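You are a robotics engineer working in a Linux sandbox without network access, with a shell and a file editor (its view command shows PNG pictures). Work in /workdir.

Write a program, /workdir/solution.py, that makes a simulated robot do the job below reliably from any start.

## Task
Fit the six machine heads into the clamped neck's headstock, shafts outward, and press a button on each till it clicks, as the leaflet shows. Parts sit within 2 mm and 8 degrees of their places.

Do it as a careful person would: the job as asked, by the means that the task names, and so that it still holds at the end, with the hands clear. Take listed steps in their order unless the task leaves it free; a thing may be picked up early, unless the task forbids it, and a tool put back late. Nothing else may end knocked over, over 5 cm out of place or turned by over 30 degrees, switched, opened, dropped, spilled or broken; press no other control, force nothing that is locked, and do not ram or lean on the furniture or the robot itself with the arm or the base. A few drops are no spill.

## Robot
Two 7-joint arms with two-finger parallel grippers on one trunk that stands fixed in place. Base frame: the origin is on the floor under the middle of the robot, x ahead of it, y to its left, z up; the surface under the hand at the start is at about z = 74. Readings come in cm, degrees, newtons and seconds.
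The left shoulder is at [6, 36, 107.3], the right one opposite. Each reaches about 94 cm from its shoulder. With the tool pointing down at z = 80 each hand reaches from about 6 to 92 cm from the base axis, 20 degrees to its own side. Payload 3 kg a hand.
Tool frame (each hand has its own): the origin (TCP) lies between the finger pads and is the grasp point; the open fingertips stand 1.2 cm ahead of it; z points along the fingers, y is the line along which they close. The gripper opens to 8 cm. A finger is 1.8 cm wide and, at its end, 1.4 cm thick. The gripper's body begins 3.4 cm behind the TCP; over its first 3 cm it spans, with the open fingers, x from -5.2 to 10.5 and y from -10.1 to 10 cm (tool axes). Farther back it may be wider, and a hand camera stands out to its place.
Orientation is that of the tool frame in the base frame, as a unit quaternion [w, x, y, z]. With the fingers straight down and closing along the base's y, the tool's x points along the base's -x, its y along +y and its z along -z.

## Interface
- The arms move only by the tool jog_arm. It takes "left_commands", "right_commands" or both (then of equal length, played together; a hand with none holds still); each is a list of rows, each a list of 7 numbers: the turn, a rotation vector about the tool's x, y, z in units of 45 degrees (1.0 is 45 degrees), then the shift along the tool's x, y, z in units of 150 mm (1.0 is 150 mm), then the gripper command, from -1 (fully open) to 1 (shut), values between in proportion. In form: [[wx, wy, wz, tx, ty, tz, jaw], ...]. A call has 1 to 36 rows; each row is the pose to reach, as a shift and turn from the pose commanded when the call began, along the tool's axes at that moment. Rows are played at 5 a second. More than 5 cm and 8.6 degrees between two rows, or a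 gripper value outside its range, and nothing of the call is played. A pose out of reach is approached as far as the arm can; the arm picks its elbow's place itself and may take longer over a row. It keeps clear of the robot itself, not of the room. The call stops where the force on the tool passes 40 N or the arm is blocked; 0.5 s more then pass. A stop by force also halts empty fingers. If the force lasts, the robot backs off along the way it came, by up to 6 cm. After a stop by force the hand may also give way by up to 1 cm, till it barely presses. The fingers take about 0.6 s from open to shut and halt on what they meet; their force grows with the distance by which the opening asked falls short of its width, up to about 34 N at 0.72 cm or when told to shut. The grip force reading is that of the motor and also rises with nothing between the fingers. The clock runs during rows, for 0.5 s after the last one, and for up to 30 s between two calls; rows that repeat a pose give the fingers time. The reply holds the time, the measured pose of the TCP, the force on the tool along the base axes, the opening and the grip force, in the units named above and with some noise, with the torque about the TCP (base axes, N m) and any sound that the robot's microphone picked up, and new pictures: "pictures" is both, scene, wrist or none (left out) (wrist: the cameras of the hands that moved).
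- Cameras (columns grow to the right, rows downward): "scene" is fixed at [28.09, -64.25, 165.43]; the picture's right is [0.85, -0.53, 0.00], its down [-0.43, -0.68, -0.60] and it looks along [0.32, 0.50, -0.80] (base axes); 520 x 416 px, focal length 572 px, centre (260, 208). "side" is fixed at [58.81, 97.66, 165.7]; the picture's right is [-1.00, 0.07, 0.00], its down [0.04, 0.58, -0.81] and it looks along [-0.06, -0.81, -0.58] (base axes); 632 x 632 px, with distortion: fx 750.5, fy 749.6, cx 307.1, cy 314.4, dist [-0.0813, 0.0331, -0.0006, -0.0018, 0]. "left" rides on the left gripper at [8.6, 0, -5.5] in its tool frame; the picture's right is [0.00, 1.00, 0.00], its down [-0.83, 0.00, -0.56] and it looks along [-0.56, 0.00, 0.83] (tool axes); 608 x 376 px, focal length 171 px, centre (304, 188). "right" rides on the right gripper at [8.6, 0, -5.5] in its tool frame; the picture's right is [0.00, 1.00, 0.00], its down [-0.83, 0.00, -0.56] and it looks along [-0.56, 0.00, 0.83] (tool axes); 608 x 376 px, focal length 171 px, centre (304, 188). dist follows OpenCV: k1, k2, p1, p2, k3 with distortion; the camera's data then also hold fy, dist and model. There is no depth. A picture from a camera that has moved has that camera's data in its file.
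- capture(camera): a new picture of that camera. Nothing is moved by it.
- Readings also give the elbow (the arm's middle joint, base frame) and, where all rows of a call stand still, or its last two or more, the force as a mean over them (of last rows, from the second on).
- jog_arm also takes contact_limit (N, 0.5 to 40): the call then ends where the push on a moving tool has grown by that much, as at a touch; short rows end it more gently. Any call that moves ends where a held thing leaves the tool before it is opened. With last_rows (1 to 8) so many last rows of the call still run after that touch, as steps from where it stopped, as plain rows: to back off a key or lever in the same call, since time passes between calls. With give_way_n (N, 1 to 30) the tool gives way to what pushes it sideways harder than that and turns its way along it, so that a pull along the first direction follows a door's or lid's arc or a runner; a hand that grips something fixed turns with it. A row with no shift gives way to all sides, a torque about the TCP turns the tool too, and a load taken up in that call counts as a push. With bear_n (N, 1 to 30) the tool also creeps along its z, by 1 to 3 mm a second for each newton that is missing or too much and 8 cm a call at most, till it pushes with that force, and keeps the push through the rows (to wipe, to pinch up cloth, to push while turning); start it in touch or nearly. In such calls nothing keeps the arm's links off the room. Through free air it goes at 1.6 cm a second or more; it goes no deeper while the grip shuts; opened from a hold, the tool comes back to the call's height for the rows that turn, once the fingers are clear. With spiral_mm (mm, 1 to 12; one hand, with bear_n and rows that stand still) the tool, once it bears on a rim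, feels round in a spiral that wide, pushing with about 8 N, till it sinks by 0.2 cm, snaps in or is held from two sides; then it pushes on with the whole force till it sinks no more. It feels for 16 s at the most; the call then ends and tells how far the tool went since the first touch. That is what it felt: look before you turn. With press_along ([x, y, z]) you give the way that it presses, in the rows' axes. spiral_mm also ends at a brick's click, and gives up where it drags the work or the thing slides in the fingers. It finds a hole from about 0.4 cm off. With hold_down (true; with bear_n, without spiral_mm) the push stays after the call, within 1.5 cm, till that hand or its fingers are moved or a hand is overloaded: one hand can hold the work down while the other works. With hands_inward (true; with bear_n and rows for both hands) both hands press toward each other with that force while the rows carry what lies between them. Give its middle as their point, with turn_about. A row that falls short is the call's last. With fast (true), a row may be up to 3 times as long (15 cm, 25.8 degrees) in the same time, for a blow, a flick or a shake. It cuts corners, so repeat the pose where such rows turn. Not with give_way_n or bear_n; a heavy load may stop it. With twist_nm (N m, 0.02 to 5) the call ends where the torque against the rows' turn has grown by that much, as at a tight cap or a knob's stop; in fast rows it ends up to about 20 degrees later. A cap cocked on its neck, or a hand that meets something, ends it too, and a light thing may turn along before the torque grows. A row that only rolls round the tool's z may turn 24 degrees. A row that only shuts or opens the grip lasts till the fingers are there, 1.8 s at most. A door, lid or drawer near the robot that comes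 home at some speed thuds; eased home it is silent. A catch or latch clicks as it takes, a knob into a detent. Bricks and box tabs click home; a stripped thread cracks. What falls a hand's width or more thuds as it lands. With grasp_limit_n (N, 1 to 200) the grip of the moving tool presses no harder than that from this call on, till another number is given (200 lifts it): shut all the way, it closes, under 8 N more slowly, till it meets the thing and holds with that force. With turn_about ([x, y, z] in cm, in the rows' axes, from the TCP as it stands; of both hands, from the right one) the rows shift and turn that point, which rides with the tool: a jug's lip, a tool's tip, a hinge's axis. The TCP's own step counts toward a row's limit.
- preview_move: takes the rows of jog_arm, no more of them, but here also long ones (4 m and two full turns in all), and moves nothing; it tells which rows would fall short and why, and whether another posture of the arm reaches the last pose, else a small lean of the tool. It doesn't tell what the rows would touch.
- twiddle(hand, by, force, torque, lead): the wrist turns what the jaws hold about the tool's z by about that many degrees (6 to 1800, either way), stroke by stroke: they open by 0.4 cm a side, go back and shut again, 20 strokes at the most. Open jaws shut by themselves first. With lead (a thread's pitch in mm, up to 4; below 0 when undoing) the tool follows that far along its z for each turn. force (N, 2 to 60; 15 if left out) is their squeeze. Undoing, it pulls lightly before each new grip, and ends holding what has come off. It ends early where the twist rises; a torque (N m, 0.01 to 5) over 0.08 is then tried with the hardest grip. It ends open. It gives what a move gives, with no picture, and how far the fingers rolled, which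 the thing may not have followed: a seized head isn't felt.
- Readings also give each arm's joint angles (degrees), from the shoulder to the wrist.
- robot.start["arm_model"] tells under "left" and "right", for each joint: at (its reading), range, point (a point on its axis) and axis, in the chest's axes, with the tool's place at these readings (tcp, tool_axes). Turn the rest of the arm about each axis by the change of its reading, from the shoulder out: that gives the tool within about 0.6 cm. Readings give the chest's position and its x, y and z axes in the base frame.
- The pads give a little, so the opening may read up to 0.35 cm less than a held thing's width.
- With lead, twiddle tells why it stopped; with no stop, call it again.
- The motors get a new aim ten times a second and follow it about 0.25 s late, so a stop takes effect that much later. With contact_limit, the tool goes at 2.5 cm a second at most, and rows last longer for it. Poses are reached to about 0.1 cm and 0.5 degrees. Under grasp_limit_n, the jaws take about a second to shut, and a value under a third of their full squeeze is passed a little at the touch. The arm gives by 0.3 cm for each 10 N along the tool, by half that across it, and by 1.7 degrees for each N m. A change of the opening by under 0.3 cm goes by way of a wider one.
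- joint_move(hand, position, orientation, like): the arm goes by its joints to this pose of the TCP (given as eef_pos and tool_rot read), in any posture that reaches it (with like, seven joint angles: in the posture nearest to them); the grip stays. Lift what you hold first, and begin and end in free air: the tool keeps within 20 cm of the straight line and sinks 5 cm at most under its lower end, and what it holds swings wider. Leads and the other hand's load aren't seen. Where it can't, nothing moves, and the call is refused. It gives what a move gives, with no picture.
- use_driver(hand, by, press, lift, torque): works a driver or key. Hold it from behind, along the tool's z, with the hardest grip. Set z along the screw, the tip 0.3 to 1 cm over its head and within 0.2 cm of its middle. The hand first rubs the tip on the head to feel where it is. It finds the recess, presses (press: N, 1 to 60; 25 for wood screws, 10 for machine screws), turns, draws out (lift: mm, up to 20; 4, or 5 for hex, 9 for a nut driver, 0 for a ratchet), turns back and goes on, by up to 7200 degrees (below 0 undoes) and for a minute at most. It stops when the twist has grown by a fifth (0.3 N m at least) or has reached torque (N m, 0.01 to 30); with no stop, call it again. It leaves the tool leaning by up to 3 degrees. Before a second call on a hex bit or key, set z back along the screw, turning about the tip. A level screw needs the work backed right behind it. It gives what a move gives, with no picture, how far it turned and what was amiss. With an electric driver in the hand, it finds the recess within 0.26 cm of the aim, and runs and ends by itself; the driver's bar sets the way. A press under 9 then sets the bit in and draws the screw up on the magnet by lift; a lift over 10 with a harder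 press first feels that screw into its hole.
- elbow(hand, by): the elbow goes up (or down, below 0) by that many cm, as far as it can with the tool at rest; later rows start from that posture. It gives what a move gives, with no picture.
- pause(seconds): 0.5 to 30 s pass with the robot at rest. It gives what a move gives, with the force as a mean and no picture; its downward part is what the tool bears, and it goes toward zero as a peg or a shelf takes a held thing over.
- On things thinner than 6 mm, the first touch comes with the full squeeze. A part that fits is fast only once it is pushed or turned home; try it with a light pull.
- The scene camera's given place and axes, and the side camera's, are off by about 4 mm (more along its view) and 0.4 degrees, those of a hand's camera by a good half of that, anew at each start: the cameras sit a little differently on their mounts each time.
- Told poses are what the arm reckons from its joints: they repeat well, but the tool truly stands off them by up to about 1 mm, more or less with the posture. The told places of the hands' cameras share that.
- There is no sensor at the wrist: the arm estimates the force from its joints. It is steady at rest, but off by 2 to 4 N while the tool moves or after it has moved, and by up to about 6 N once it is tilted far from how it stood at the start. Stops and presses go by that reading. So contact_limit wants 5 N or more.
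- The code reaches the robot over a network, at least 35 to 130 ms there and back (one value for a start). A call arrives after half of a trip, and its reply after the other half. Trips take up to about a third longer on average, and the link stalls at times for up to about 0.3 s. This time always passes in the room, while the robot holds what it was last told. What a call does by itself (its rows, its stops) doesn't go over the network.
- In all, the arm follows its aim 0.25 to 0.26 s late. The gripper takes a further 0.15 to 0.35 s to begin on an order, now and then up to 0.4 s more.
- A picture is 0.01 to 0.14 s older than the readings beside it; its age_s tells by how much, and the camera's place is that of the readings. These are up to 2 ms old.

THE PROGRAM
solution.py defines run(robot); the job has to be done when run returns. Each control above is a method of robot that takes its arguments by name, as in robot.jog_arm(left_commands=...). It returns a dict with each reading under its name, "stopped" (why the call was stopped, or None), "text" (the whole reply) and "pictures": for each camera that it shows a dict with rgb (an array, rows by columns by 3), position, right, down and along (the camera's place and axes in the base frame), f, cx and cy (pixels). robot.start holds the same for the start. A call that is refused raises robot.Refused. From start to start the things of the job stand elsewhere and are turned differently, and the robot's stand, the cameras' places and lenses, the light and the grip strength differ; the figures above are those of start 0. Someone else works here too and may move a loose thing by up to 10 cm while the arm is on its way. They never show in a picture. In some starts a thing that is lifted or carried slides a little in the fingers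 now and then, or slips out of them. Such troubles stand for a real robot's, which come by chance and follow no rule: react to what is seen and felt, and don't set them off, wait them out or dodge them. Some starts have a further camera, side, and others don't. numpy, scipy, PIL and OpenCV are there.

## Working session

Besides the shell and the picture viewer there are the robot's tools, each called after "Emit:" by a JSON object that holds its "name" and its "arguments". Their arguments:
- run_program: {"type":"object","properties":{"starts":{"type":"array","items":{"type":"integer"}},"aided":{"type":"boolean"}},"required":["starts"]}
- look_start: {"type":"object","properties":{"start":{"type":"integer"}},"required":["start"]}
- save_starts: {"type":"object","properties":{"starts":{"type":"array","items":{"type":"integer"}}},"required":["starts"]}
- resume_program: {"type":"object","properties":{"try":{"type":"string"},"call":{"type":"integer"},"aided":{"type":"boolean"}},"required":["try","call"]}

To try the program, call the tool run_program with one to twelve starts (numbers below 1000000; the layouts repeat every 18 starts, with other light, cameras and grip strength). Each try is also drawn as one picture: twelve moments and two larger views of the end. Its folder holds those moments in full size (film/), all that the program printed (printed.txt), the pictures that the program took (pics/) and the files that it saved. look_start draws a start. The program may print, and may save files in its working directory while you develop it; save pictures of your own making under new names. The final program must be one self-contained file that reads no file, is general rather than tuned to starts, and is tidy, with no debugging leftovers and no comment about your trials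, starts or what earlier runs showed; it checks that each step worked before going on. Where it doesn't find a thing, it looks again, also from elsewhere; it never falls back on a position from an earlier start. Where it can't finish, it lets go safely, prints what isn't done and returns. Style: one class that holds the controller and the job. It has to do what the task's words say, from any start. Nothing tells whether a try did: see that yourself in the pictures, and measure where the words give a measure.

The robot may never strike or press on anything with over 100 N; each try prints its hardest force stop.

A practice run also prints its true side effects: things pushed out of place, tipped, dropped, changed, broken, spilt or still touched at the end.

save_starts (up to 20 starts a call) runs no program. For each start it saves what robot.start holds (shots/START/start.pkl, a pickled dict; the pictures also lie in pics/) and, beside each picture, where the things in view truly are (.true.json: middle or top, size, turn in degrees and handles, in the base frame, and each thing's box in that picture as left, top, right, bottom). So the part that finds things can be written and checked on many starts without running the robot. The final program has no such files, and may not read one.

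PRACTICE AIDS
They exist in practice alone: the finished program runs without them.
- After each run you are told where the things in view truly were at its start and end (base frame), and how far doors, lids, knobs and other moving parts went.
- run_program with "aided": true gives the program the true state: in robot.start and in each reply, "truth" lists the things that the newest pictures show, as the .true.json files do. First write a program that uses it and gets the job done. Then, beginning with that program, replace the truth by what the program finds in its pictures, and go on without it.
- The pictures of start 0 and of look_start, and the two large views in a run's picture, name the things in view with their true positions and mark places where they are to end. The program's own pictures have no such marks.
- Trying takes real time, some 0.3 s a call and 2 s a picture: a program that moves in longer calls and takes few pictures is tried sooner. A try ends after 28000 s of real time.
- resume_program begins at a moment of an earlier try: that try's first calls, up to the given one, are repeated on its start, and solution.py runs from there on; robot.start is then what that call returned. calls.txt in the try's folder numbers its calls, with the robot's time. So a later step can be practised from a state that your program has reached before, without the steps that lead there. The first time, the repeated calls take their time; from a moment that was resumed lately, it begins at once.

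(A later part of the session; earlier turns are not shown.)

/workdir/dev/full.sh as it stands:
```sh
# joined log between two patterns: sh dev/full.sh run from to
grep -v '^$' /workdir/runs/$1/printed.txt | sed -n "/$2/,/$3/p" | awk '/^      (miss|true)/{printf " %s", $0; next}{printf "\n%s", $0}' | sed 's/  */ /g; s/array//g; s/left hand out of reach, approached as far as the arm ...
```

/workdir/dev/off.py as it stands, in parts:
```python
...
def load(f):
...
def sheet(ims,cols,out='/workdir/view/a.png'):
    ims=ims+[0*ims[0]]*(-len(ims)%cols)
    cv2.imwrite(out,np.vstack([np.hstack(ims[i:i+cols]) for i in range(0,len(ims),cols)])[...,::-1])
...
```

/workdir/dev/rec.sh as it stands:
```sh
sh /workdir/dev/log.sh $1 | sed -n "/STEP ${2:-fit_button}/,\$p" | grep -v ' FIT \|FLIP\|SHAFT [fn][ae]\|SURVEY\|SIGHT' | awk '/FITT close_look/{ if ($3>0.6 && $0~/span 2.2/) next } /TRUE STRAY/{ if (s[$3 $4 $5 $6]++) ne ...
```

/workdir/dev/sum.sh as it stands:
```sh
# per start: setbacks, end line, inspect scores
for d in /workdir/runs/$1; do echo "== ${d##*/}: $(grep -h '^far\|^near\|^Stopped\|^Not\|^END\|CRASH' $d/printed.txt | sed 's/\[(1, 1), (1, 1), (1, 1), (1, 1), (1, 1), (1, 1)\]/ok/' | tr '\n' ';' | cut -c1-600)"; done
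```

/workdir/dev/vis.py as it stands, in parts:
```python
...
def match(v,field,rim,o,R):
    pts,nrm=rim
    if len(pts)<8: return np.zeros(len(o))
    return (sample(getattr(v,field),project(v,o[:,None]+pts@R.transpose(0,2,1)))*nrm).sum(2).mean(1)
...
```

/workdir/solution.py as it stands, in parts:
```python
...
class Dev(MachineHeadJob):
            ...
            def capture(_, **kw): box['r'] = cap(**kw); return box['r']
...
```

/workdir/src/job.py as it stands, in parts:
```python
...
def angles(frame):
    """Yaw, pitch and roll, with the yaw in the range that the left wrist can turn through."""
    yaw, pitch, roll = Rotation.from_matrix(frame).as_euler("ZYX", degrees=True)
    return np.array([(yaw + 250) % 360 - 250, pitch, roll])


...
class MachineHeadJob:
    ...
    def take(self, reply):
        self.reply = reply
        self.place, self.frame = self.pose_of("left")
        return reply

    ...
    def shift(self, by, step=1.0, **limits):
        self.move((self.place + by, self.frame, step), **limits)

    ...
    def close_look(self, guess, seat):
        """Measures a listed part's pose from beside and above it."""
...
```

Emit:
{"name": "run_program", "arguments": {"starts": [24,25,26,27,28,29,30,31,32,33,34,36]}}

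```text
start 24: the program ran to its end; ended at 575 s after 324 calls; force stops 1, the hardest at 40 N; side effects: none; picture: runs/029_start24/film.png
truly, at the start (base frame, cm): machine head middle [48.1, 12.4, 76.6], turned -64.0 degrees; machine head middle [50.4, 7.8, 76.6], turned -64.0 degrees; machine head middle [52.7, 3.1, 76.6], turned -64.0 degrees; machine head middle [54.2, 15.5, 76.6], turned -64.0 degrees; machine head middle [56.5, 10.8, 76.6], turned -64.0 degrees; machine head middle [58.8, 6.1, 76.6], turned -64.0 degrees; tuning button middle [75.2, 13.0, 76.3], turned -121.0 degrees; tuning button middle [72.5, 8.6, 76.3], turned -121.0 degrees; tuning button middle [69.8, 4.1, 76.3], turned -121.0 degrees; tuning button middle [79.6, 10.3, 76.3], turned -121.0 degrees; tuning button middle [76.9, 5.9, 76.3], turned -121.0 degrees; tuning button middle [74.2, 1.4, 76.3], turned -121.0 degrees; leaflet middle [88.9, -26.3, 87.3], turned -85.0 degrees; drilled walnut block middle [53.6, 9.3, 75.6], turned -64.0 degrees
truly, at the end (base frame, cm): machine head middle [63.9, -21.0, 79.6], turned -89.0 degrees; machine head middle [63.9, -13.0, 79.6], turned -90.0 degrees; machine head middle [57.5, -17.0, 79.6], turned 90.0 degrees; machine head middle [63.9, -17.0, 79.6], turned -90.0 degrees; machine head middle [57.5, -21.0, 79.6], turned 90.0 degrees; machine head middle [57.5, -13.0, 79.6], turned 89.0 degrees; tuning button middle [66.4, -13.0, 80.9], turned 90.0 degrees; tuning button middle [66.4, -17.0, 80.9], turned 90.0 degrees; tuning button middle [66.4, -21.0, 80.9], turned 91.0 degrees; tuning button middle [55.0, -12.9, 80.9], turned 89.0 degrees; tuning button middle [55.0, -17.0, 80.9], turned 90.0 degrees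; tuning button middle [55.0, -21.0, 80.9], turned 90.0 degrees; drilled walnut block middle [53.6, 9.3, 75.6], turned -64.0 degrees; grooved walnut block middle [74.7, 7.2, 74.9], turned -121.0 degrees

start 25: the program ran to its end; ended at 585 s after 333 calls; force stops 0; side effects: none; picture: runs/029_start25/film.png
truly, at the start (base frame, cm): machine head middle [46.4, 21.3, 76.6], turned -94.0 degrees; machine head middle [46.0, 16.1, 76.6], turned -94.0 degrees; machine head middle [45.6, 10.9, 76.6], turned -94.0 degrees; machine head middle [53.2, 20.8, 76.6], turned -94.0 degrees; machine head middle [52.8, 15.6, 76.6], turned -94.0 degrees; machine head middle [52.4, 10.4, 76.6], turned -94.0 degrees; tuning button middle [66.3, 13.1, 76.3], turned -74.0 degrees; tuning button middle [67.7, 8.1, 76.3], turned -74.0 degrees; tuning button middle [69.1, 3.1, 76.3], turned -74.0 degrees; tuning button middle [71.3, 14.6, 76.3], turned -74.0 degrees; tuning button middle [72.7, 9.6, 76.3], turned -74.0 degrees; tuning button middle [74.1, 4.6, 76.3], turned -74.0 degrees; drilled walnut block middle [49.5, 15.8, 75.6], turned -94.0 degrees
truly, at the end (base frame, cm): machine head middle [63.9, -11.0, 79.6], turned -91.0 degrees; machine head middle [63.9, -7.0, 79.6], turned -89.0 degrees; machine head middle [63.9, -3.0, 79.6], turned -90.0 degrees; machine head middle [57.5, -11.0, 79.6], turned 90.0 degrees; machine head middle [57.5, -7.0, 79.6], turned 90.0 degrees; machine head middle [57.5, -3.0, 79.6], turned 89.0 degrees; tuning button middle [66.4, -11.0, 80.9], turned 89.0 degrees; tuning button middle [66.4, -6.9, 80.9], turned 91.0 degrees; tuning button middle [55.0, -11.0, 80.9], turned 90.0 degrees; tuning button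 middle [66.4, -3.0, 80.9], turned 90.0 degrees; tuning button middle [55.0, -7.0, 80.9], turned 90.0 degrees; tuning button middle [55.0, -2.9, 80.9], turned 89.0 degrees; drilled walnut block middle [49.5, 15.8, 75.6], turned -94.0 degrees; grooved walnut block middle [70.3, 8.9, 74.9], turned -74.0 degrees

start 26: the program ran to its end; ended at 598 s after 346 calls; force stops 0; side effects: none; picture: runs/029_start26/film.png
truly, at the start (base frame, cm): machine head middle [46.3, 20.5, 76.6], turned -84.0 degrees; machine head middle [46.8, 15.3, 76.6], turned -84.0 degrees; machine head middle [47.4, 10.1, 76.6], turned -84.0 degrees; machine head middle [53.0, 21.2, 76.6], turned -84.0 degrees; machine head middle [53.6, 16.1, 76.6], turned -84.0 degrees; machine head middle [54.2, 10.9, 76.6], turned -84.0 degrees; tuning button middle [72.6, 27.3, 76.3], turned -118.0 degrees; tuning button middle [70.2, 22.7, 76.3], turned -118.0 degrees; tuning button middle [67.8, 18.1, 76.3], turned -118.0 degrees; tuning button middle [77.3, 24.9, 76.3], turned -118.0 degrees; tuning button middle [74.8, 20.3, 76.3], turned -118.0 degrees; tuning button middle [72.4, 15.7, 76.3], turned -118.0 degrees
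truly, at the end (base frame, cm): machine head middle [68.9, -6.0, 79.6], turned -91.0 degrees; machine head middle [68.9, -2.0, 79.6], turned -91.0 degrees; machine head middle [68.9, 2.0, 79.6], turned -90.0 degrees; machine head middle [62.5, -6.0, 79.6], turned 91.0 degrees; machine head middle [62.5, -2.0, 79.6], turned 91.0 degrees; machine head middle [62.5, 2.0, 79.6], turned 91.0 degrees; tuning button middle [71.4, 2.0, 80.9], turned 90.0 degrees; tuning button middle [71.4, -2.0, 80.9], turned 89.0 degrees; tuning button middle [71.4, -6.0, 80.9], turned 89.0 degrees; tuning button middle [60.0, 2.0, 80.9], turned 91.0 degrees; tuning button middle [60.0, -2.0, 80.9], turned 91.0 degrees; tuning button middle [60.0, -6.1, 80.9], turned 91.0 degrees; drilled walnut block middle [50.3, 15.7, 75.6], turned -84.0 degrees; grooved walnut block middle [72.7, 21.4, 74.9], turned -117.0 degrees

start 27: the program ran to its end; ended at 550 s after 332 calls; force stops 0; side effects: none; picture: runs/029_start27/film.png
truly, at the start (base frame, cm): machine head middle [57.5, 18.8, 76.6], turned -119.0 degrees; machine head middle [55.0, 14.3, 76.6], turned -119.0 degrees; machine head middle [52.4, 9.7, 76.6], turned -119.0 degrees; machine head middle [63.5, 15.5, 76.6], turned -119.0 degrees; machine head middle [60.9, 10.9, 76.6], turned -119.0 degrees; machine head middle [58.4, 6.4, 76.6], turned -119.0 degrees; tuning button middle [77.9, 24.6, 76.3], turned -101.0 degrees; tuning button middle [76.9, 19.5, 76.3], turned -101.0 degrees; tuning button middle [75.9, 14.4, 76.3], turned -101.0 degrees; tuning button middle [83.0, 23.6, 76.3], turned -101.0 degrees; tuning button middle [82.0, 18.5, 76.3], turned -101.0 degrees; tuning button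 middle [81.0, 13.4, 76.3], turned -101.0 degrees; drilled walnut block middle [58.0, 12.6, 75.6], turned -119.0 degrees
truly, at the end (base frame, cm): machine head middle [73.9, 2.0, 79.6], turned -89.0 degrees; machine head middle [73.9, -2.0, 79.6], turned -91.0 degrees; machine head middle [73.9, -6.0, 79.6], turned -90.0 degrees; machine head middle [67.5, 2.0, 79.6], turned 91.0 degrees; machine head middle [67.5, -2.0, 79.6], turned 90.0 degrees; machine head middle [67.5, -6.0, 79.6], turned 90.0 degrees; tuning button middle [76.4, -2.1, 80.9], turned 89.0 degrees; tuning button middle [76.5, -6.0, 80.9], turned 90.0 degrees; tuning button middle [76.4, 2.1, 80.9], turned 91.0 degrees; tuning button middle [65.0, -2.0, 80.9], turned 90.0 degrees; tuning button middle [65.0, -6.0, 80.9], turned 90.0 degrees; tuning button middle [65.0, 1.9, 80.9], turned 91.0 degrees; drilled walnut block middle [58.0, 12.6, 75.6], turned -119.0 degrees; grooved walnut block middle [79.8, 19.1, 74.9], turned -103.0 degrees

start 28: the program ran to its end; ended at 699 s after 407 calls; force stops 0; side effects: none; picture: runs/029_start28/film.png
truly, at the start (base frame, cm): machine head middle [39.2, 19.2, 76.6], turned -63.0 degrees; machine head middle [41.6, 14.5, 76.6], turned -63.0 degrees; machine head middle [43.9, 9.9, 76.6], turned -63.0 degrees; machine head middle [45.3, 22.2, 76.6], turned -63.0 degrees; machine head middle [47.6, 17.6, 76.6], turned -63.0 degrees; machine head middle [50.0, 13.0, 76.6], turned -63.0 degrees; tuning button middle [72.8, 19.3, 76.3], turned -54.0 degrees; tuning button middle [75.9, 15.1, 76.3], turned -54.0 degrees; tuning button middle [78.9, 10.9, 76.3], turned -54.0 degrees; tuning button middle [77.1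, 22.4, 76.3], turned -54.0 degrees; tuning button middle [80.1, 18.2, 76.3], turned -54.0 degrees; tuning button middle [83.1, 14.0, 76.3], turned -54.0 degrees; leaflet middle [86.2, -16.5, 87.3], turned -97.0 degrees
truly, at the end (base frame, cm): machine head middle [63.9, -11.0, 79.6], turned -90.0 degrees; machine head middle [63.9, -3.0, 79.6], turned -91.0 degrees; machine head middle [57.5, -7.0, 79.6], turned 91.0 degrees; machine head middle [63.9, -7.0, 79.6], turned -91.0 degrees; machine head middle [57.5, -11.0, 79.6], turned 89.0 degrees; machine head middle [57.5, -3.0, 79.6], turned 90.0 degrees; tuning button middle [66.4, -11.0, 80.9], turned 90.0 degrees; tuning button middle [66.5, -3.1, 80.9], turned 89.0 degrees; tuning button middle [55.0, -7.1, 80.9], turned 91.0 degrees; tuning button middle [66.4, -7.0, 80.9], turned 89.0 degrees; tuning button middle [55.0, -10.9, 80.9], turned 89.0 degrees; tuning button middle [55.0, -3.0, 80.9], turned -90.0 degrees; drilled walnut block middle [44.7, 16.1, 75.6], turned -63.0 degrees

start 29: the program ran to its end; ended at 876 s after 466 calls; force stops 0; side effects: none; picture: runs/029_start29/film.png
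truly, at the start (base frame, cm): machine head middle [53.9, 12.7, 76.6], turned -83.0 degrees; machine head middle [54.5, 7.6, 76.6], turned -83.0 degrees; machine head middle [55.1, 2.4, 76.6], turned -83.0 degrees; machine head middle [60.7, 13.5, 76.6], turned -83.0 degrees; machine head middle [61.3, 8.4, 76.6], turned -83.0 degrees; machine head middle [61.9, 3.2, 76.6], turned -83.0 degrees; tuning button middle [75.1, 16.6, 76.3], turned -59.0 degrees; tuning button middle [77.8, 12.1, 76.3], turned -59.0 degrees; tuning button middle [80.5, 7.7, 76.3], turned -59.0 degrees; tuning button middle [79.6, 19.3, 76.3], turned -59.0 degrees; tuning button middle [82.3, 14.8, 76.3], turned -59.0 degrees; tuning button middle [85.0, 10.4, 76.3], turned -59.0 degrees; drilled walnut block middle [58.0, 8.0, 75.6], turned -83.0 degrees
truly, at the end (base frame, cm): machine head middle [68.9, -16.0, 79.6], turned -91.0 degrees; machine head middle [68.9, -12.0, 79.6], turned -91.0 degrees; machine head middle [62.5, -16.0, 79.6], turned 91.0 degrees; machine head middle [68.9, -8.0, 79.6], turned -90.0 degrees; machine head middle [62.5, -12.0, 79.6], turned 91.0 degrees; machine head middle [62.5, -8.0, 79.6], turned 90.0 degrees; tuning button middle [71.5, -16.1, 80.9], turned -91.0 degrees; tuning button middle [71.4, -8.0, 80.9], turned 90.0 degrees; tuning button middle [60.0, -12.1, 80.9], turned 91.0 degrees; tuning button middle [71.4, -12.1, 80.9], turned 89.0 degrees; tuning button middle [60.0, -16.0, 80.9], turned 91.0 degrees; tuning button middle [60.0, -8.0, 80.9], turned -90.0 degrees; drilled walnut block middle [58.0, 8.0, 75.6], turned -83.0 degrees; grooved walnut block middle [80.0, 13.5, 74.9], turned -59.0 degrees

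start 30: the program ran to its end; ended at 592 s after 344 calls; force stops 0; side effects: none; picture: runs/029_start30/film.png
truly, at the start (base frame, cm): machine head middle [47.3, 19.4, 76.6], turned -81.0 degrees; machine head middle [48.2, 14.2, 76.6], turned -81.0 degrees; machine head middle [49.0, 9.1, 76.6], turned -81.0 degrees; machine head middle [54.0, 20.5, 76.6], turned -81.0 degrees; machine head middle [54.9, 15.3, 76.6], turned -81.0 degrees; machine head middle [55.7, 10.2, 76.6], turned -81.0 degrees; tuning button middle [72.5, 8.2, 76.3], turned -73.0 degrees; tuning button middle [74.0, 3.2, 76.3], turned -73.0 degrees; tuning button middle [75.5, -1.8, 76.3], turned -73.0 degrees; tuning button middle [77.4, 9.7, 76.3], turned -73.0 degrees; tuning button middle [79.0, 4.7, 76.3], turned -73.0 degrees; tuning button middle [80.5, -0.2, 76.3], turned -73.0 degrees; drilled walnut block middle [51.6, 14.8, 75.6], turned -81.0 degrees
truly, at the end (base frame, cm): machine head middle [68.9, -11.0, 79.6], turned -90.0 degrees; machine head middle [68.9, -7.0, 79.6], turned -90.0 degrees; machine head middle [62.5, -11.0, 79.6], turned 90.0 degrees; machine head middle [68.9, -3.0, 79.6], turned -90.0 degrees; machine head middle [62.5, -7.0, 79.6], turned 90.0 degrees; machine head middle [62.5, -3.0, 79.6], turned 90.0 degrees; tuning button middle [71.4, -11.0, 80.9], turned 90.0 degrees; tuning button middle [71.4, -7.0, 80.9], turned 90.0 degrees; tuning button middle [60.0, -7.0, 80.9], turned 90.0 degrees; tuning button middle [71.4, -3.0, 80.9], turned 90.0 degrees; tuning button middle [60.0, -11.0, 80.9], turned 90.0 degrees; tuning button middle [60.0, -3.0, 80.9], turned 90.0 degrees; drilled walnut block middle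 [51.6, 14.8, 75.6], turned -81.0 degrees; grooved walnut block middle [76.4, 4.0, 74.9], turned -74.0 degrees

start 31: the program ran to its end; ended at 545 s after 312 calls; force stops 0; side effects: none; picture: runs/029_start31/film.png
truly, at the start (base frame, cm): machine head middle [44.7, 22.0, 76.6], turned -67.0 degrees; machine head middle [46.8, 17.2, 76.6], turned -67.0 degrees; machine head middle [48.8, 12.4, 76.6], turned -67.0 degrees; machine head middle [51.0, 24.7, 76.6], turned -67.0 degrees; machine head middle [53.0, 19.9, 76.6], turned -67.0 degrees; machine head middle [55.0, 15.1, 76.6], turned -67.0 degrees; tuning button middle [64.0, 20.4, 76.3], turned -73.0 degrees; tuning button middle [65.6, 15.5, 76.3], turned -73.0 degrees; tuning button middle [67.1, 10.5, 76.3], turned -73.0 degrees; tuning button middle [69.0, 21.9, 76.3], turned -73.0 degrees; tuning button middle [70.5, 17.0, 76.3], turned -73.0 degrees; tuning button middle [72.0, 12.0, 76.3], turned -73.0 degrees; drilled walnut block middle [50.0, 18.6, 75.6], turned -67.0 degrees
truly, at the end (base frame, cm): machine head middle [63.9, -11.0, 79.6], turned -90.0 degrees; machine head middle [63.9, -7.0, 79.6], turned -89.0 degrees; machine head middle [57.5, -11.0, 79.6], turned 90.0 degrees; machine head middle [63.9, -3.0, 79.6], turned -89.0 degrees; machine head middle [57.5, -7.0, 79.6], turned 90.0 degrees; machine head middle [57.5, -3.0, 79.6], turned 91.0 degrees; tuning button middle [66.4, -11.0, 80.9], turned 90.0 degrees; tuning button middle [66.4, -7.0, 80.9], turned 91.0 degrees; tuning button middle [55.0, -11.0, 80.9], turned 90.0 degrees; tuning button middle [66.4, -2.9, 80.9], turned 91.0 degrees; tuning button middle [55.0, -7.0, 80.9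], turned 90.0 degrees; tuning button middle [55.0, -3.1, 80.9], turned 91.0 degrees; drilled walnut block middle [50.0, 18.6, 75.6], turned -67.0 degrees; grooved walnut block middle [68.1, 16.2, 74.9], turned -73.0 degrees

start 32: the program ran to its end; ended at 601 s after 338 calls; force stops 0; side effects: none; picture: runs/029_start32/film.png
truly, at the start (base frame, cm): machine head middle [53.6, 21.3, 76.6], turned -93.0 degrees; machine head middle [53.3, 16.1, 76.6], turned -93.0 degrees; machine head middle [53.0, 10.9, 76.6], turned -93.0 degrees; machine head middle [60.4, 21.0, 76.6], turned -93.0 degrees; machine head middle [60.1, 15.8, 76.6], turned -93.0 degrees; machine head middle [59.8, 10.6, 76.6], turned -93.0 degrees; tuning button middle [69.7, 23.3, 76.3], turned -85.0 degrees; tuning button middle [70.1, 18.1, 76.3], turned -85.0 degrees; tuning button middle [70.5, 12.9, 76.3], turned -85.0 degrees; tuning button middle [74.9, 23.7, 76.3], turned -85.0 degrees; tuning button middle [75.3, 18.5, 76.3], turned -85.0 degrees; tuning button middle [75.7, 13.4, 76.3], turned -85.0 degrees; drilled walnut block middle [56.8, 15.9, 75.6], turned -93.0 degrees
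truly, at the end (base frame, cm): machine head middle [68.9, -11.0, 79.6], turned -90.0 degrees; machine head middle [68.9, -7.0, 79.6], turned -90.0 degrees; machine head middle [68.9, -3.0, 79.6], turned -90.0 degrees; machine head middle [62.5, -11.0, 79.6], turned 91.0 degrees; machine head middle [62.5, -7.0, 79.6], turned 90.0 degrees; machine head middle [62.5, -3.0, 79.6], turned 90.0 degrees; tuning button middle [71.4, -11.0, 80.9], turned 90.0 degrees; tuning button middle [71.4, -7.0, 80.9], turned 90.0 degrees; tuning button middle [71.4, -3.0, 80.9], turned 90.0 degrees; tuning button middle [60.0, -11.1, 80.9], turned 91.0 degrees; tuning button middle [60.0, -7.0, 80.9], turned 90.0 degrees; tuning button middle [60.0, -3.0, 80.9], turned 90.0 degrees; drilled walnut block middle [56.8, 15.9, 75.6], turned -93.0 degrees; grooved walnut block middle [72.7, 18.3, 74.9], turned -86.0 degrees

start 33: the program ran to its end; ended at 587 s after 326 calls; force stops 0; side effects: none; picture: runs/029_start33/film.png
truly, at the start (base frame, cm): machine head middle [48.0, 26.5, 76.6], turned -88.0 degrees; machine head middle [48.2, 21.3, 76.6], turned -88.0 degrees; machine head middle [48.3, 16.1, 76.6], turned -88.0 degrees; machine head middle [54.8, 26.7, 76.6], turned -88.0 degrees; machine head middle [55.0, 21.5, 76.6], turned -88.0 degrees; machine head middle [55.1, 16.3, 76.6], turned -88.0 degrees; tuning button middle [67.6, 24.9, 76.3], turned -71.0 degrees; tuning button middle [69.3, 20.0, 76.3], turned -71.0 degrees; tuning button middle [70.9, 15.1, 76.3], turned -71.0 degrees; tuning button middle [72.5, 26.6, 76.3], turned -71.0 degrees; tuning button middle [74.2, 21.7, 76.3], turned -71.0 degrees; tuning button middle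 [75.8, 16.7, 76.3], turned -71.0 degrees; leaflet middle [89.3, -13.6, 87.3], turned -85.0 degrees
truly, at the end (base frame, cm): machine head middle [63.9, -6.0, 79.6], turned -90.0 degrees; machine head middle [63.9, -2.0, 79.6], turned -89.0 degrees; machine head middle [63.9, 2.0, 79.6], turned -90.0 degrees; machine head middle [57.5, -6.0, 79.6], turned 89.0 degrees; machine head middle [57.5, -2.0, 79.6], turned 89.0 degrees; machine head middle [57.5, 2.0, 79.6], turned 90.0 degrees; tuning button middle [66.4, -6.0, 80.9], turned 90.0 degrees; tuning button middle [66.4, -1.9, 80.9], turned 91.0 degrees; tuning button middle [55.0, -5.9, 80.9], turned 89.0 degrees; tuning button middle [66.4, 2.0, 80.9], turned 90.0 degrees; tuning button middle [55.0, -2.0, 80.9], turned 89.0 degrees; tuning button middle [55.0, 2.0, 80.9], turned 90.0 degrees; drilled walnut block middle [51.6, 21.4, 75.6], turned -88.0 degrees; grooved walnut block middle [71.8, 20.9, 74.9], turned -72.0 degrees

start 34: the program ran to its end; ended at 596 s after 337 calls; force stops 0; side effects: none; picture: runs/029_start34/film.png
truly, at the start (base frame, cm): machine head middle [40.2, 10.3, 76.6], turned -57.0 degrees; machine head middle [43.0, 6.0, 76.6], turned -57.0 degrees; machine head middle [45.9, 1.6, 76.6], turned -57.0 degrees; machine head middle [45.9, 14.0, 76.6], turned -57.0 degrees; machine head middle [48.7, 9.7, 76.6], turned -57.0 degrees; machine head middle [51.6, 5.3, 76.6], turned -57.0 degrees; tuning button middle [63.0, 20.1, 76.3], turned -95.0 degrees; tuning button middle [62.5, 14.9, 76.3], turned -95.0 degrees; tuning button middle [62.1, 9.7, 76.3], turned -95.0 degrees; tuning button middle [68.1, 19.6, 76.3], turned -95.0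 degrees; tuning button middle [67.7, 14.4, 76.3], turned -95.0 degrees; tuning button middle [67.3, 9.3, 76.3], turned -95.0 degrees; drilled walnut block middle [46.0, 7.9, 75.6], turned -57.0 degrees
truly, at the end (base frame, cm): machine head middle [63.9, -11.0, 79.6], turned -89.0 degrees; machine head middle [63.9, -3.0, 79.6], turned -90.0 degrees; machine head middle [57.5, -7.0, 79.6], turned 89.0 degrees; machine head middle [63.9, -7.0, 79.6], turned -90.0 degrees; machine head middle [57.5, -11.0, 79.6], turned 90.0 degrees; machine head middle [57.5, -3.0, 79.6], turned 90.0 degrees; tuning button middle [66.4, -10.9, 80.9], turned 91.0 degrees; tuning button middle [66.4, -7.0, 80.9], turned 90.0 degrees; tuning button middle [66.4, -3.0, 80.9], turned 90.0 degrees; tuning button middle [55.0, -11.0, 80.9], turned 90.0 degrees; tuning button middle [55.0, -7.0, 80.9], turned 89.0 degrees; tuning button middle [55.0, -3.0, 80.9], turned 90.0 degrees; drilled walnut block middle [46.0, 7.9, 75.6], turned -57.0 degrees; grooved walnut block middle [65.1, 14.7, 74.9], turned -95.0 degrees

start 36: the program ran to its end; ended at 565 s after 332 calls; force stops 0; side effects: none; picture: runs/029_start36/film.png
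truly, at the start (base frame, cm): machine head middle [49.3, 24.9, 76.6], turned -106.0 degrees; machine head middle [47.9, 19.9, 76.6], turned -106.0 degrees; machine head middle [46.5, 14.9, 76.6], turned -106.0 degrees; machine head middle [55.8, 23.1, 76.6], turned -106.0 degrees; machine head middle [54.4, 18.1, 76.6], turned -106.0 degrees; machine head middle [53.0, 13.1, 76.6], turned -106.0 degrees; tuning button middle [78.5, 18.0, 76.3], turned -88.0 degrees; tuning button middle [78.7, 12.8, 76.3], turned -88.0 degrees; tuning button middle [78.9, 7.6, 76.3], turned -88.0 degrees; tuning button middle [83.7, 18.2, 76.3], turned -88.0 degrees; tuning button middle [83.9, 13.0, 76.3], turned -88.0 degrees; tuning button middle [84.1, 7.8, 76.3], turned -88.0 degrees; drilled walnut block middle [51.2, 19.0, 75.6], turned -106.0 degrees; leaflet middle [80.5, -23.8, 87.3], turned -91.0 degrees
truly, at the end (base frame, cm): machine head middle [63.9, -11.0, 79.6], turned -91.0 degrees; machine head middle [63.9, -7.0, 79.6], turned -90.0 degrees; machine head middle [63.9, -3.0, 79.6], turned -90.0 degrees; machine head middle [57.5, -11.0, 79.6], turned 90.0 degrees; machine head middle [57.5, -7.0, 79.6], turned 90.0 degrees; machine head middle [57.5, -3.0, 79.6], turned 89.0 degrees; tuning button middle [66.4, -11.1, 80.9], turned 89.0 degrees; tuning button middle [66.4, -7.0, 80.9], turned 90.0 degrees; tuning button middle [66.4, -3.0, 80.9], turned 90.0 degrees; tuning button middle [55.0, -11.0, 80.9], turned 90.0 degrees; tuning button middle [55.0, -7.1, 80.9], turned 90.0 degrees; tuning button middle [55.0, -3.0, 80.9], turned 89.0 degrees; drilled walnut block middle [51.2, 19.0, 75.6], turned -106.0 degrees
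```

```bash
cd /workdir; cp src/job.py dev/job_029.py; sh dev/sum.sh '029_*'; grep -v '^$' runs/029_start24/printed.txt | grep -B8 -A8 'stopped in' | sed 's/  */ /g' | cut -c1-260; for s in 28 29; do grep -B3 'slipped' runs/029_start$s/printed.txt | sed 's/  */ /g'| cut -c1-150; grep  'STRAY\|SEIZ\|EXAM' runs/029_start$s/printed.txt | cut -c1-200; done
```

```text
== 029_start24: END ok t 575.0 cpu 25;
== 029_start25: END ok t 585.2 cpu 26;
== 029_start26: END ok t 597.7 cpu 27;
== 029_start27: END ok t 549.9 cpu 25;
== 029_start28: near hole 3: the button is no longer where it was;END ok t 699.2 cpu 35;
== 029_start29: far hole 1: the part slipped out of the fingers;far hole 3: the part slipped out of the fingers;far hole 3: the fingers met something on their way down;near hole 3: the part slipped out of the fingers;END ok t 876.3 cpu 65;
== 029_start30: END ok t 592.2 cpu 27;
== 029_start31: END ok t 544.7 cpu 25;
== 029_start32: END ok t 601.2 cpu 27;
== 029_start33: END ok t 586.5 cpu 26;
== 029_start34: END ok t 596.3 cpu 26;
== 029_start36: END ok t 565.1 cpu 26;
 FIT head_in_hand<insert_head 0.26 [-0.02 0. 0.38 0. 0.77 -0.25] 
 FIT head_in_hand<insert_head 0.48 [-0.02 0. 0.34 0. 0.88 6.38] 
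 FIT head_in_hand<insert_head 0.49 [ 0.06 0. 0.27 0. -0.03 -5.8 ] 
 FIT head_in_hand<insert_head 0.26 [ 0.17 0. 0.2 0. -1.27 -8. ] 
 FIT head_in_hand<insert_head 0.25 [ 0.11 0. 0.26 0. -0.3 -3.1 ] 
 FITT head_in_hand<insert_head 0.49 [ 0.06 0. 0.27 0. -0.03 -5.8 ] [-185.7 -0.4 0. ] 
 j119 t202 settle<insert_head n3 [ 58.39 -13.02 84.69] [-174.4 0. -0.1] F [-0.9 -0.1 -1. ] op 1.77 35.1 
 miss [0.03 0.02 0.01]
 j120 t205 insert_head<fit_head n13 [ 58.36 -13.06 82.79] [-174.4 -0.4 0.2] F [ 0.7 0.5 -0.7] op 1.77 34.9 stopped in row 11 (left hand): the force on the tool changed by as much as was asked; the commanded pose now lies on the row's line, as far along as the 
 miss [-0. -0.02 1.01]
 j121 t207 set_fingers<let_go n2 [ 58.37 -13.06 82.79] [-174.4 -0.4 0.2] F [ 0.4 0.1 -0.1] op 2.57 0.0 
 j122 t208 shift<let_go n5 [ 58.33 -13.07 85.75] [-174.4 -0.4 0.2] F [ 0.4 0.2 -1.6] op 2.57 0.1 
 miss [-0.04 -0.01 -0.04]
 LOOK v034_head_in_seat call 123
 FIT head_in_seat<true_head 0.24 [-0. 0.03 0. 0. 0. 7.2 ] 
 FIT head_in_seat<true_head 0.50 [0.04 0.03 0. 0. 0. 9. ] 
 FIT head_in_seat<true_head 0.62 [ 0.04 0.04 0. 0. 0. -1.09] 
--
 true travel []
 miss [-0.04 0.02 -0.01]
 j209 t370 settle<push_button n2 [ 69.1 -13.01 81.64] [ 0.1 0. -2.1] F [ 0.5 0.5 -0.3] op 0.0 27.3 
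 true settle []
 miss [ 0.03 0.01 -0.01]
 j210 t373 push_button<fit_button n10 [ 68.36 -12.97 81.74] [ 0.2 -0.1 -2.1] F [ 4.3 -0.1 0.5] op 0.0 27.0 ['heard: snap']
 true push_button []
 miss [0.14 0.05 0.09]
 j211 t374 push_button<fit_button n4 [ 68.5 -12.99 81.73] [ 0.1 -0.3 -2.1] F [ 0.3 -1.4 0.1] op 0.0 0.0 stopped in row 2 (left hand): the force on the tool passed its limit at 40 N (the readings are from after the stop); the commanded pose is now the measured 
 true push_button []
 miss [-0.87 0.03 0.08]
 j212 t376 travel<inspect_button n7 [ 69.34 -13.05 82.87] [ 0.1 -0.1 -2.1] F [0. 0.2 0.4] op 0.0 0.0 ['stops so far: 1, the hardest at 40 N']
 miss [-0.03 -0.03 0.02]
 LOOK v050_inspect_button call 213
 FIT inspect_button<inspect_button 0.72 [-0.03 -0.06 0. 0. 0. -1.3 ] 
 SHAFT far hole 3 [0.76] [-0.11 -0.89] []
 j214 t378 travel<push_button n5 [ 69.4 -12.94 81.6 ] [ 0.1 -0.1 -2.1] F [-0.3 -0.8 0.9] op 0.0 0.0 ['stops so far: 1, the hardest at 40 N']
EXAMINE button [20.67 24.75 -4.07] call 333
  STRAYFIT True 0.82 [20.12 23.56 -4.04] [ 75.   1. -88.] 
  SEIZED [75.  0.  0.] 2.08
 j133 t220 set_fingers<fetch n2 [75.22 16.3 78.88] [-59.6 -9. -0.3] F [0.6 0.1 0.5] op 0.77 26.5 
 j134 t225 travel<thread_button n22 [ 67.74 -15.92 88.21] [ 3.8 -8.3 -20. ] F [ 0. -1.1 1.1] op 0.0 27.4 stopped in row 19 (left hand): the held thing
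 true travel []
far hole 1: the part slipped out of the fingers
--
 j229 t396 pinch<grasp n6 [78.05 11.8 77.39] [-58. -0.1 0.1] F [ 1.4 -0.4 -0.6] op 2.21 0.0 
 miss [ 0.04 0.02 -0.02]
 j230 t399 set_fingers<pinch n2 [78.05 11.81 77.39] [-58. -0.1 0.1] F [ 1.3 -0.8 -1.2] op 0.78 30.2 stopped in row 2 (left hand): the held thing left 
far hole 3: the part slipped out of the fingers
--
 j387 t721 set_fingers<fetch n2 [84.94 10.19 79.16] [-59.6 -17.8 2.3] F [ 0.4 -0.4 1.7] op 0.78 12.2 
 j388 t723 travel<thread_button n31 [75.78 10.17 88.55] [-59.4 -18.1 2.5] F [-1.3 1.6 1.7] op 0.0 28.0 stopped in row 8 (left hand): the held thing le
 true travel []
near hole 3: the part slipped out of the fingers
EXAMINE button [-23.31   6.64  -4.75] call 147
  STRAYFIT True 0.81 [-24.51   6.3   -5.09] [21.  2.  1.] 
  SEIZED [21. -0. -0.] 0.77
EXAMINE button [11.22 22.86 -3.65] call 235
  STRAYFIT True 0.82 [ 9.97 22.96 -4.04] [ -8.  -2. -82.] 
EXAMINE button [13.4  24.9  -3.65] call 250
  STRAYFIT True 0.79 [12.3  25.08 -3.94] [-11.   3.  93.] 
  SEIZED [-191.   -0.    0.] 2.1
EXAMINE button [11.23 16.38 -5.49] call 393
  STRAYFIT True 0.77 [12.1  15.4  -5.73] [-227.    2.  -90.] 
  SEIZED [ 23. -14.   0.] 2.14
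```

```bash
cd /workdir && python3 - <<'E'
import re,glob,numpy as np
for d in sorted(glob.glob('runs/029_*')):
    out={}
    for l in open(d+'/printed.txt'):
        m=re.match(r'  j\d+ t\d+ (\S+) n(\d+) \[(.*?)\] \[(.*?)\] F \[(.*?)\] op (\S+) (\S+)',l)
        if not m: continue
        op=float(m[6])
        if .5<op<1 and m[1] in('set_fingers<pinch','shift<fetch','set_fingers<fetch','travel<thread_button') or m[1]=='travel<insert_head': out.setdefault(m[1],[]).append(round(float(m[7])))
    print(d[-2:],*[f"{k[:3]+k[k.index('<'):][:4]} {' '.join(map(str,v[:7]))} |" for k,v in out.items()])
E
grep -v '^$' runs/029_start29/printed.txt | grep -A8 -B3 ' j230 ' | sed 's/  */ /g' | cut -c1-260;  sh dev/full.sh 029_start28 'STEP fit_button near hole 3' 'no longer' 160
```

```text
24 tra<ins 35 35 34 35 34 35 35 | set<pin 28 25 27 27 5 27 | shi<fet 27 25 27 27 4 28 | set<fet 28 25 26 27 35 27 | tra<thr 28 25 26 27 35 27 |
25 tra<ins 40 40 40 40 40 40 40 | set<pin 22 30 31 22 29 30 | shi<fet 22 30 31 21 30 29 | set<fet 22 30 31 21 30 30 | tra<thr 22 30 31 21 30 30 |
26 tra<ins 33 33 33 33 33 33 33 | set<pin 25 17 12 6 23 25 | shi<fet 25 16 12 6 24 25 | set<fet 25 17 12 6 24 25 | tra<thr 25 17 12 6 24 25 |
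27 tra<ins 32 32 32 32 32 32 | set<pin 24 11 25 20 23 7 | shi<fet 23 11 25 20 23 8 | set<fet 24 11 26 20 23 32 | tra<thr 23 12 25 20 23 32 |
28 tra<ins 39 39 40 39 39 39 39 | set<pin 31 8 30 7 6 | shi<fet 31 8 30 8 5 | set<fet 32 7 30 7 39 | tra<thr 31 7 30 8 40 |
29 tra<ins 35 34 35 35 35 35 35 | set<pin 26 35 13 30 12 3 12 | shi<fet 27 13 13 3 12 | set<fet 26 12 13 34 12 | tra<thr 13 13 35 |
30 tra<ins 28 28 28 28 28 28 28 | set<pin 12 4 21 10 18 20 10 | shi<fet 12 4 21 10 18 10 | set<fet 13 28 21 10 18 10 | tra<thr 12 28 21 10 18 10 |
31 tra<ins 37 37 37 37 37 37 37 | set<pin 4 13 5 29 8 5 | shi<fet 4 13 5 28 7 5 | set<fet 37 13 37 29 7 5 | tra<thr 37 14 37 28 8 4 |
32 tra<ins 42 42 42 42 41 42 42 | set<pin 33 25 8 34 33 24 | shi<fet 34 25 8 33 33 24 | set<fet 33 25 8 33 33 24 | tra<thr 33 25 8 34 33 25 |
33 tra<ins 35 35 35 35 36 35 35 | set<pin 25 14 26 5 25 14 | shi<fet 25 13 26 5 26 14 | set<fet 25 13 27 35 26 13 | tra<thr 24 13 26 35 26 14 |
34 tra<ins 34 34 34 34 34 34 34 | set<pin 26 3 27 26 13 13 | shi<fet 26 4 28 26 13 13 | set<fet 26 34 27 26 13 14 | tra<thr 26 34 28 26 13 13 |
36 tra<ins 27 27 27 27 27 27 27 | set<pin 21 12 20 20 20 10 | shi<fet 21 12 20 20 20 10 | set<fet 21 12 20 20 21 9 | tra<thr 21 12 20 21 21 10 |
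 miss [ 0.02 -0.1 0.03]
 j229 t396 pinch<grasp n6 [78.05 11.8 77.39] [-58. -0.1 0.1] F [ 1.4 -0.4 -0.6] op 2.21 0.0 
 miss [ 0.04 0.02 -0.02]
 j230 t399 set_fingers<pinch n2 [78.05 11.81 77.39] [-58. -0.1 0.1] F [ 1.3 -0.8 -1.2] op 0.78 30.2 stopped in row 2 (left hand): the held thing left the tool; the commanded pose is now the measured one ['stopped in row 2 (left hand): the held thing left the t
far hole 3: the part slipped out of the fingers
 j231 t402 shift<attempt n6 [78.03 11.85 81.35] [-58. -0.1 0.1] F [0. 1.7 0.6] op 0.78 3.6 
 miss [-0.02 0.04 -0.04]
 j232 t406 travel<sightings n19 [ 68.52 16.99 101.25] [0.5 0.1 0.1] F [-0.1 -1.4 1.2] op 2.19 0.0 
 miss [ 0.01 -0.01 -0.01]
 LOOK v058_sightings call 233
 j234 t409 travel<sightings n10 [ 68.6 6.48 101.27] [0.5 0.1 0.1] F [-0.9 -0.6 1.4] op 2.19 0.1 
 miss [ 0.02 -0.02 0.01]

STEP fit_button near hole 3 call 304
 j305 t514 travel<close_look n28 [77.24 9.73 83.84] [-54.9 -6.1 -0.1] F [-0.7 1.2 -0.3] op 2.2 0.1 miss [-0.02 0.01 -0.04]
 LOOK v066_close_look call 306
 j307 t515 close_look<fetch n4 [83.02 13.7 81.85] [-54.9 -6.1 0. ] F [-0.3 0.7 -0.3] op 2.2 0.1 miss [ 0.03 -0.03 -0.03]
 LOOK v067_close_look call 308
 FIT close_look<fetch 0.25 [ 0.79 0.08 0. 0. 0. -0.13] 
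 FIT close_look<fetch 0.39 [-1.14 -0.12 0. 0. 0. 2.57] 
 FIT close_look<fetch 0.25 [ 0.79 0.08 0. 0. 0. -0.13] 
 FIT close_look<fetch 0.39 [-1.14 -0.12 0. 0. 0. 2.57] 
 FLIP [0.34, 0.54]
 FITT close_look<fetch 0.39 [-1.14 -0.12 0. 0. 0. 2.57] [-232.4 0. 0. ] 
 FIT close_look<fetch 0.26 [ -0.42 1. 0. 0. 0. -10.82] 
 FIT close_look<fetch 0.19 [ -1.27 -0.19 0. 0. 0. -12. ] 
 FIT close_look<fetch 0.10 [ -0.71 1.1 0. 0. 0. -10.1 ] 
 FIT close_look<fetch 0.25 [0.84 0.74 0. 0. 0. 5.3 ] 
 FIT close_look<fetch 0.23 [ 1.02 0.38 0. 0. 0. -12. ] 
 FIT close_look<fetch 0.16 [ 0.35 1.08 0. 0. 0. 12. ] 
 FIT close_look<fetch 0.19 [0.63 0.68 0. 0. 0. 1.22] 
 FIT close_look<fetch 0.25 [ 0.79 0.08 0. 0. 0. -0.13] 
 FIT close_look<fetch 0.12 [ 0.9 0.74 0. 0. 0. -12. ] 
 FIT close_look<fetch 0.09 [ 0.27 -0.96 0. 0. 0. -12. ] 
 FIT close_look<fetch 0.24 [-1.12 -1.02 0. 0. 0. 10.49] 
 FIT close_look<fetch 0.22 [-0.13 -1.23 0. 0. 0. 12. ] 
 FIT close_look<fetch 0.17 [ 0.08 -1.29 0. 0. 0. -11.66] 
 FIT close_look<fetch 0.33 [-1.21 0.39 0. 0. 0. 12. ] 
 FIT close_look<fetch 0.40 [-0.85 0.77 0. 0. 0. -1.9 ] 
 FITT close_look<fetch 0.40 [-0.85 0.77 0. 0. 0. -1.9 ] [-248.9 0. 0. ] 
near hole 3: the button is no longer where it was
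STEP fit_button near hole 3 call 403
 j404 t692 travel<inspect_button n7 [52.01 -2.89 82.88] [-180.6 0. 0.2] F [-1.5 -1. 0.2] op 0.0 30.4 miss [ 0.02 0.02 -0. ]
 LOOK v095_inspect_button call 405
 FIT inspect_button<inspect_button 0.73 [ 0.03 0.05 0. 0. 0. -0.26] 
 SHAFT near hole 3 [0.75] [-0. -1.29] []
 j406 t697 travel<run n25 [ 46.47 6.69 103.27] [-21.6 0.3 0.3] F [-0.5 -0.2 -0.5] op 0.0 29.9 
 j407 t699 travel<run n6 [ 45.79 8.05 105.19] [-0.1 -0.3 -0.2] F [-0.2 -0.3 -1.2] op 0.0 30.4 miss [ 0.03 -0.06 -0.04]
All six heads and buttons are fitted.
END [(1, 1), (1, 1), (1, 1), (1, 1), (1, 1), (1, 1)] t 699.2 cpu 35
```

```bash
cd /workdir/dev && cat > /tmp/s.py <<'E'
import sys; sys.path.insert(0,'/workdir/dev')
from off import *
fs=sorted(glob.glob('/workdir/runs/029_start28/v*close_look.pkl')); fs=[f for f in fs if 38<int(f.split('/v')[1][:3])<68]
ims=[]
for f in fs[:16]:
    J,v=load(f); im=v.rgb.astype(np.uint8)[20:290,100:500].copy(); cv2.putText(im,v.name[-15:],(3,12),0,.45,(255,255,0),1); ims.append(im)
sheet(ims,4)
E
python3 /tmp/s.py; cd ..; sh dev/full.sh 029_start28 'STEP fit_button near hole 2' 'thread_button' 130 | grep -v 'FIT\|FLIP\|LOOK'
```

```text
STEP fit_button near hole 2 call 267
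 j268 t449 travel<close_look n27 [73.16 6.62 83.96] [-54.9 0. 0.3] F [0.5 1.4 1. ] op 2.2 0.0 miss [0.02 0.03 0.08]
 j270 t450 close_look<fetch n4 [78.85 10.61 81.89] [-55. 0.1 -0.1] F [-1.1 1.8 -0.7] op 2.2 0.2 miss [-0.03 0. 0.01]
 j272 t452 settle<pinch n4 [79.05 10.81 79.27] [-55. 0.1 -0.1] F [-1.6 0.1 0.1] op 2.2 0.0 miss [ 0.04 0.03 -0.01]
 j273 t454 pinch<grasp n6 [79. 10.72 77.44] [-55. -0.1 -0.1] F [0.2 0.4 0.8] op 2.2 0.0 miss [-0.01 -0.06 0.06]
 j274 t458 set_fingers<pinch n2 [79.04 10.72 77.46] [-55.4 -0.3 0. ] F [-0.6 0.6 0.9] op 0.8 5.5 
 j275 t459 shift<fetch n3 [79.01 10.75 78.93] [-55.3 -0.3 0. ] F [-1.3 0.4 -0.8] op 0.79 5.2 miss [-0.03 0.03 -0.03]
 j276 t460 set_fingers<fetch n2 [79.01 10.72 78.86] [-55.3 -0.3 0. ] F [-1.2 0.5 -0.8] op 0.74 38.8 
 j277 t467 travel<thread_button n31 [53.13 -7.03 84.58] [-179.9 -0.2 -0.2] F [-0.8 -0.4 0.3] op 0.74 39.7 
STEP fit_button near hole 2 call 395
 j396 t680 travel<inspect_button n7 [52. -6.9 82.92] [-180.5 0. 0.2] F [-0.5 0.7 0.2] op 0.0 30.6 miss [0.03 0.01 0.04]
 SHAFT near hole 2 [0.76] [ 0.27 -0.48] []
 j398 t682 travel<push_button n5 [51.99 -6.98 81.7 ] [-180. 0.2 -0.3] F [-1.2 -0.1 -0.2] op 0.0 30.5 true travel [] miss [ 0.02 -0
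 j399 t682 settle<push_button n2 [52.25 -6.88 81.64] [-180.5 0. 0.2] F [-1. -0.7 -1.2] op 0.0 30.4 true settle [] miss [-0.02 0.03
 j400 t686 push_button<fit_button n15 [52.98 -6.67 81.7 ] [-180. -0.2 0.1] F [-2.8 0.2 -0.4] op 0.0 30.1 true push_button [] miss 
 j401 t687 push_button<fit_button n4 [52.09 -6.86 81.71] [-180.5 0.2 -0.3] F [ 0.4 0.9 -0.4] op 0.0 30.2 true push_button [] miss 
 j402 t689 travel<inspect_button n7 [51.99 -6.91 82.83] [-180. -0.1 0.1] F [-1. 0.8 -0.1] op 0.0 30.0 miss [ 0.02 0. -0.05]
 SHAFT near hole 2 [0.74] [ 0.05 -0.59] []
STEP fit_button near hole 3 call 403
 j404 t692 travel<inspect_button n7 [52.01 -2.89 82.88] [-180.6 0. 0.2] F [-1.5 -1. 0.2] op 0.0 30.4 miss [ 0.02 0.02 -0. ]
 SHAFT near hole 3 [0.75] [-0. -1.29] []
 j406 t697 travel<run n25 [ 46.47 6.69 103.27] [-21.6 0.3 0.3] F [-0.5 -0.2 -0.5] op 0.0 29.9 
 j407 t699 travel<run n6 [ 45.79 8.05 105.19] [-0.1 -0.3 -0.2] F [-0.2 -0.3 -1.2] op 0.0 30.4 miss [ 0.03 -0.06 -0.04]
All six heads and buttons are fitted.
END [(1, 1), (1, 1), (1, 1), (1, 1), (1, 1), (1, 1)] t 699.2 cpu 35
```

View /workdir/view/a.png

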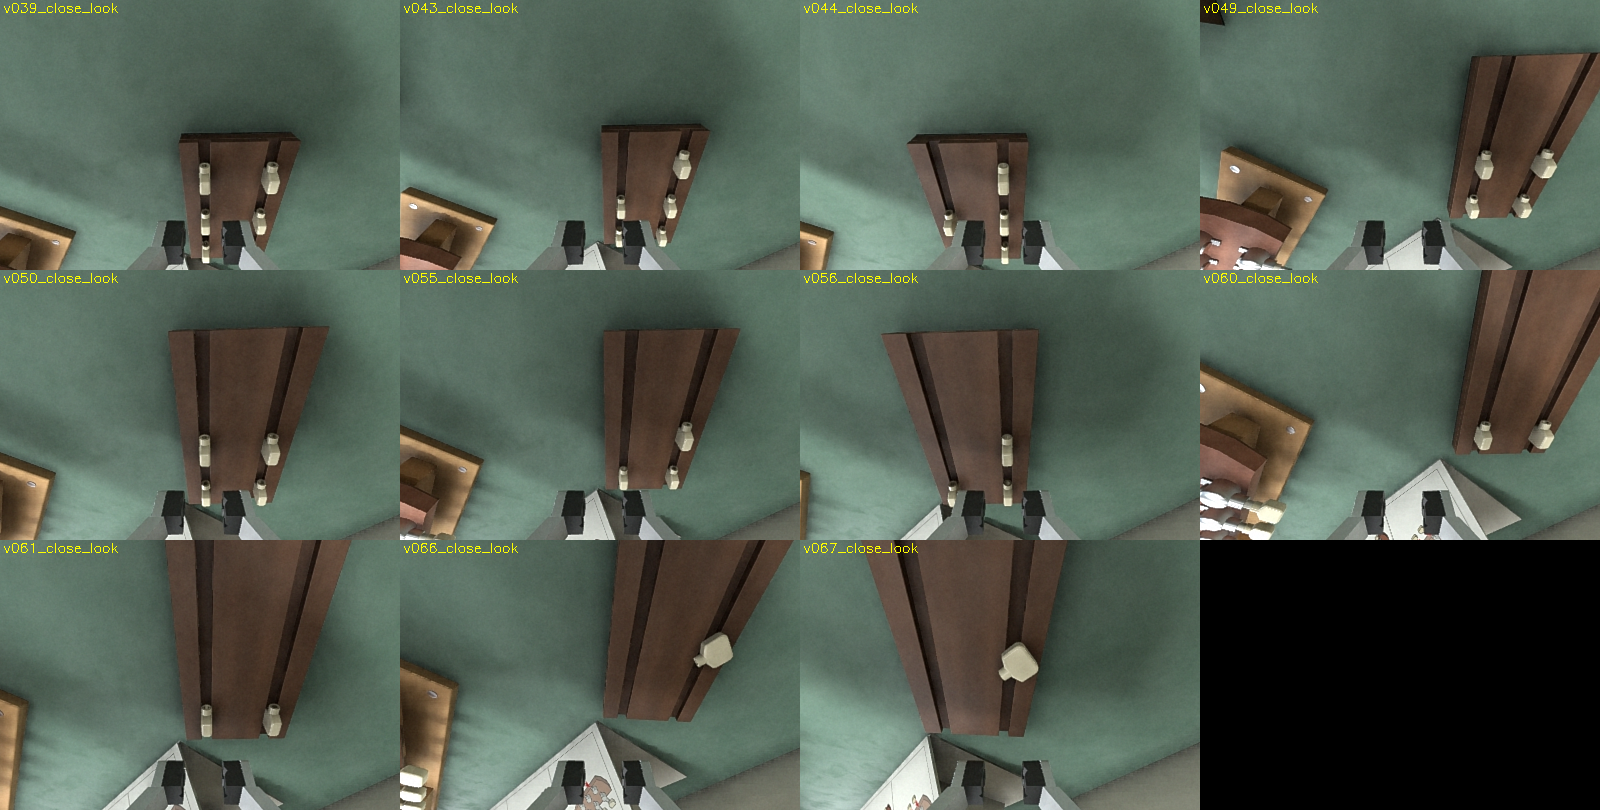

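```bash
cd /workdir && cat > dev/exp5.py <<'E'


def show(job, tag):
    r = job.reply
    print(tag, r['t'], job.place.round(2), angles(job.frame).round(1).tolist(), 'F', r['left_force'], r['left_wrist_torque'], 'op', r['left_opening'], r['left_finger_force'])
    print('     ', [(t['centre'], t['yaw'], t['tilt'], t['foot_top_z']) for t in r.get('truth') or [] if 'grooved' in t['name'] or 'button' in t['name'] and t['centre'][1] > 5])
def run(robot):
    robot.start.setdefault('chest position', [0, 0, 107.3])
    job = MachineHeadJob(robot); job.opening = 0
    job.take(robot.capture(camera='left') | {k: v for k, v in robot.start.items() if k.startswith('left_') or k == 't'}); show(job, 'start')
    job.shift(1.5 * Z, 0.8); show(job, 'up')
    job.shift(3 * Z, 0.8); show(job, 'up'); robot.capture(camera='left')
E
cat src/job.py dev/exp5.py > solution.py; sed -n 273,277p runs/029_start28/calls.txt
```

```text
273 454.3 s jog_arm
274 457.8 s jog_arm
275 458.9 s jog_arm
276 459.9 s jog_arm
277 466.6 s jog_arm
```

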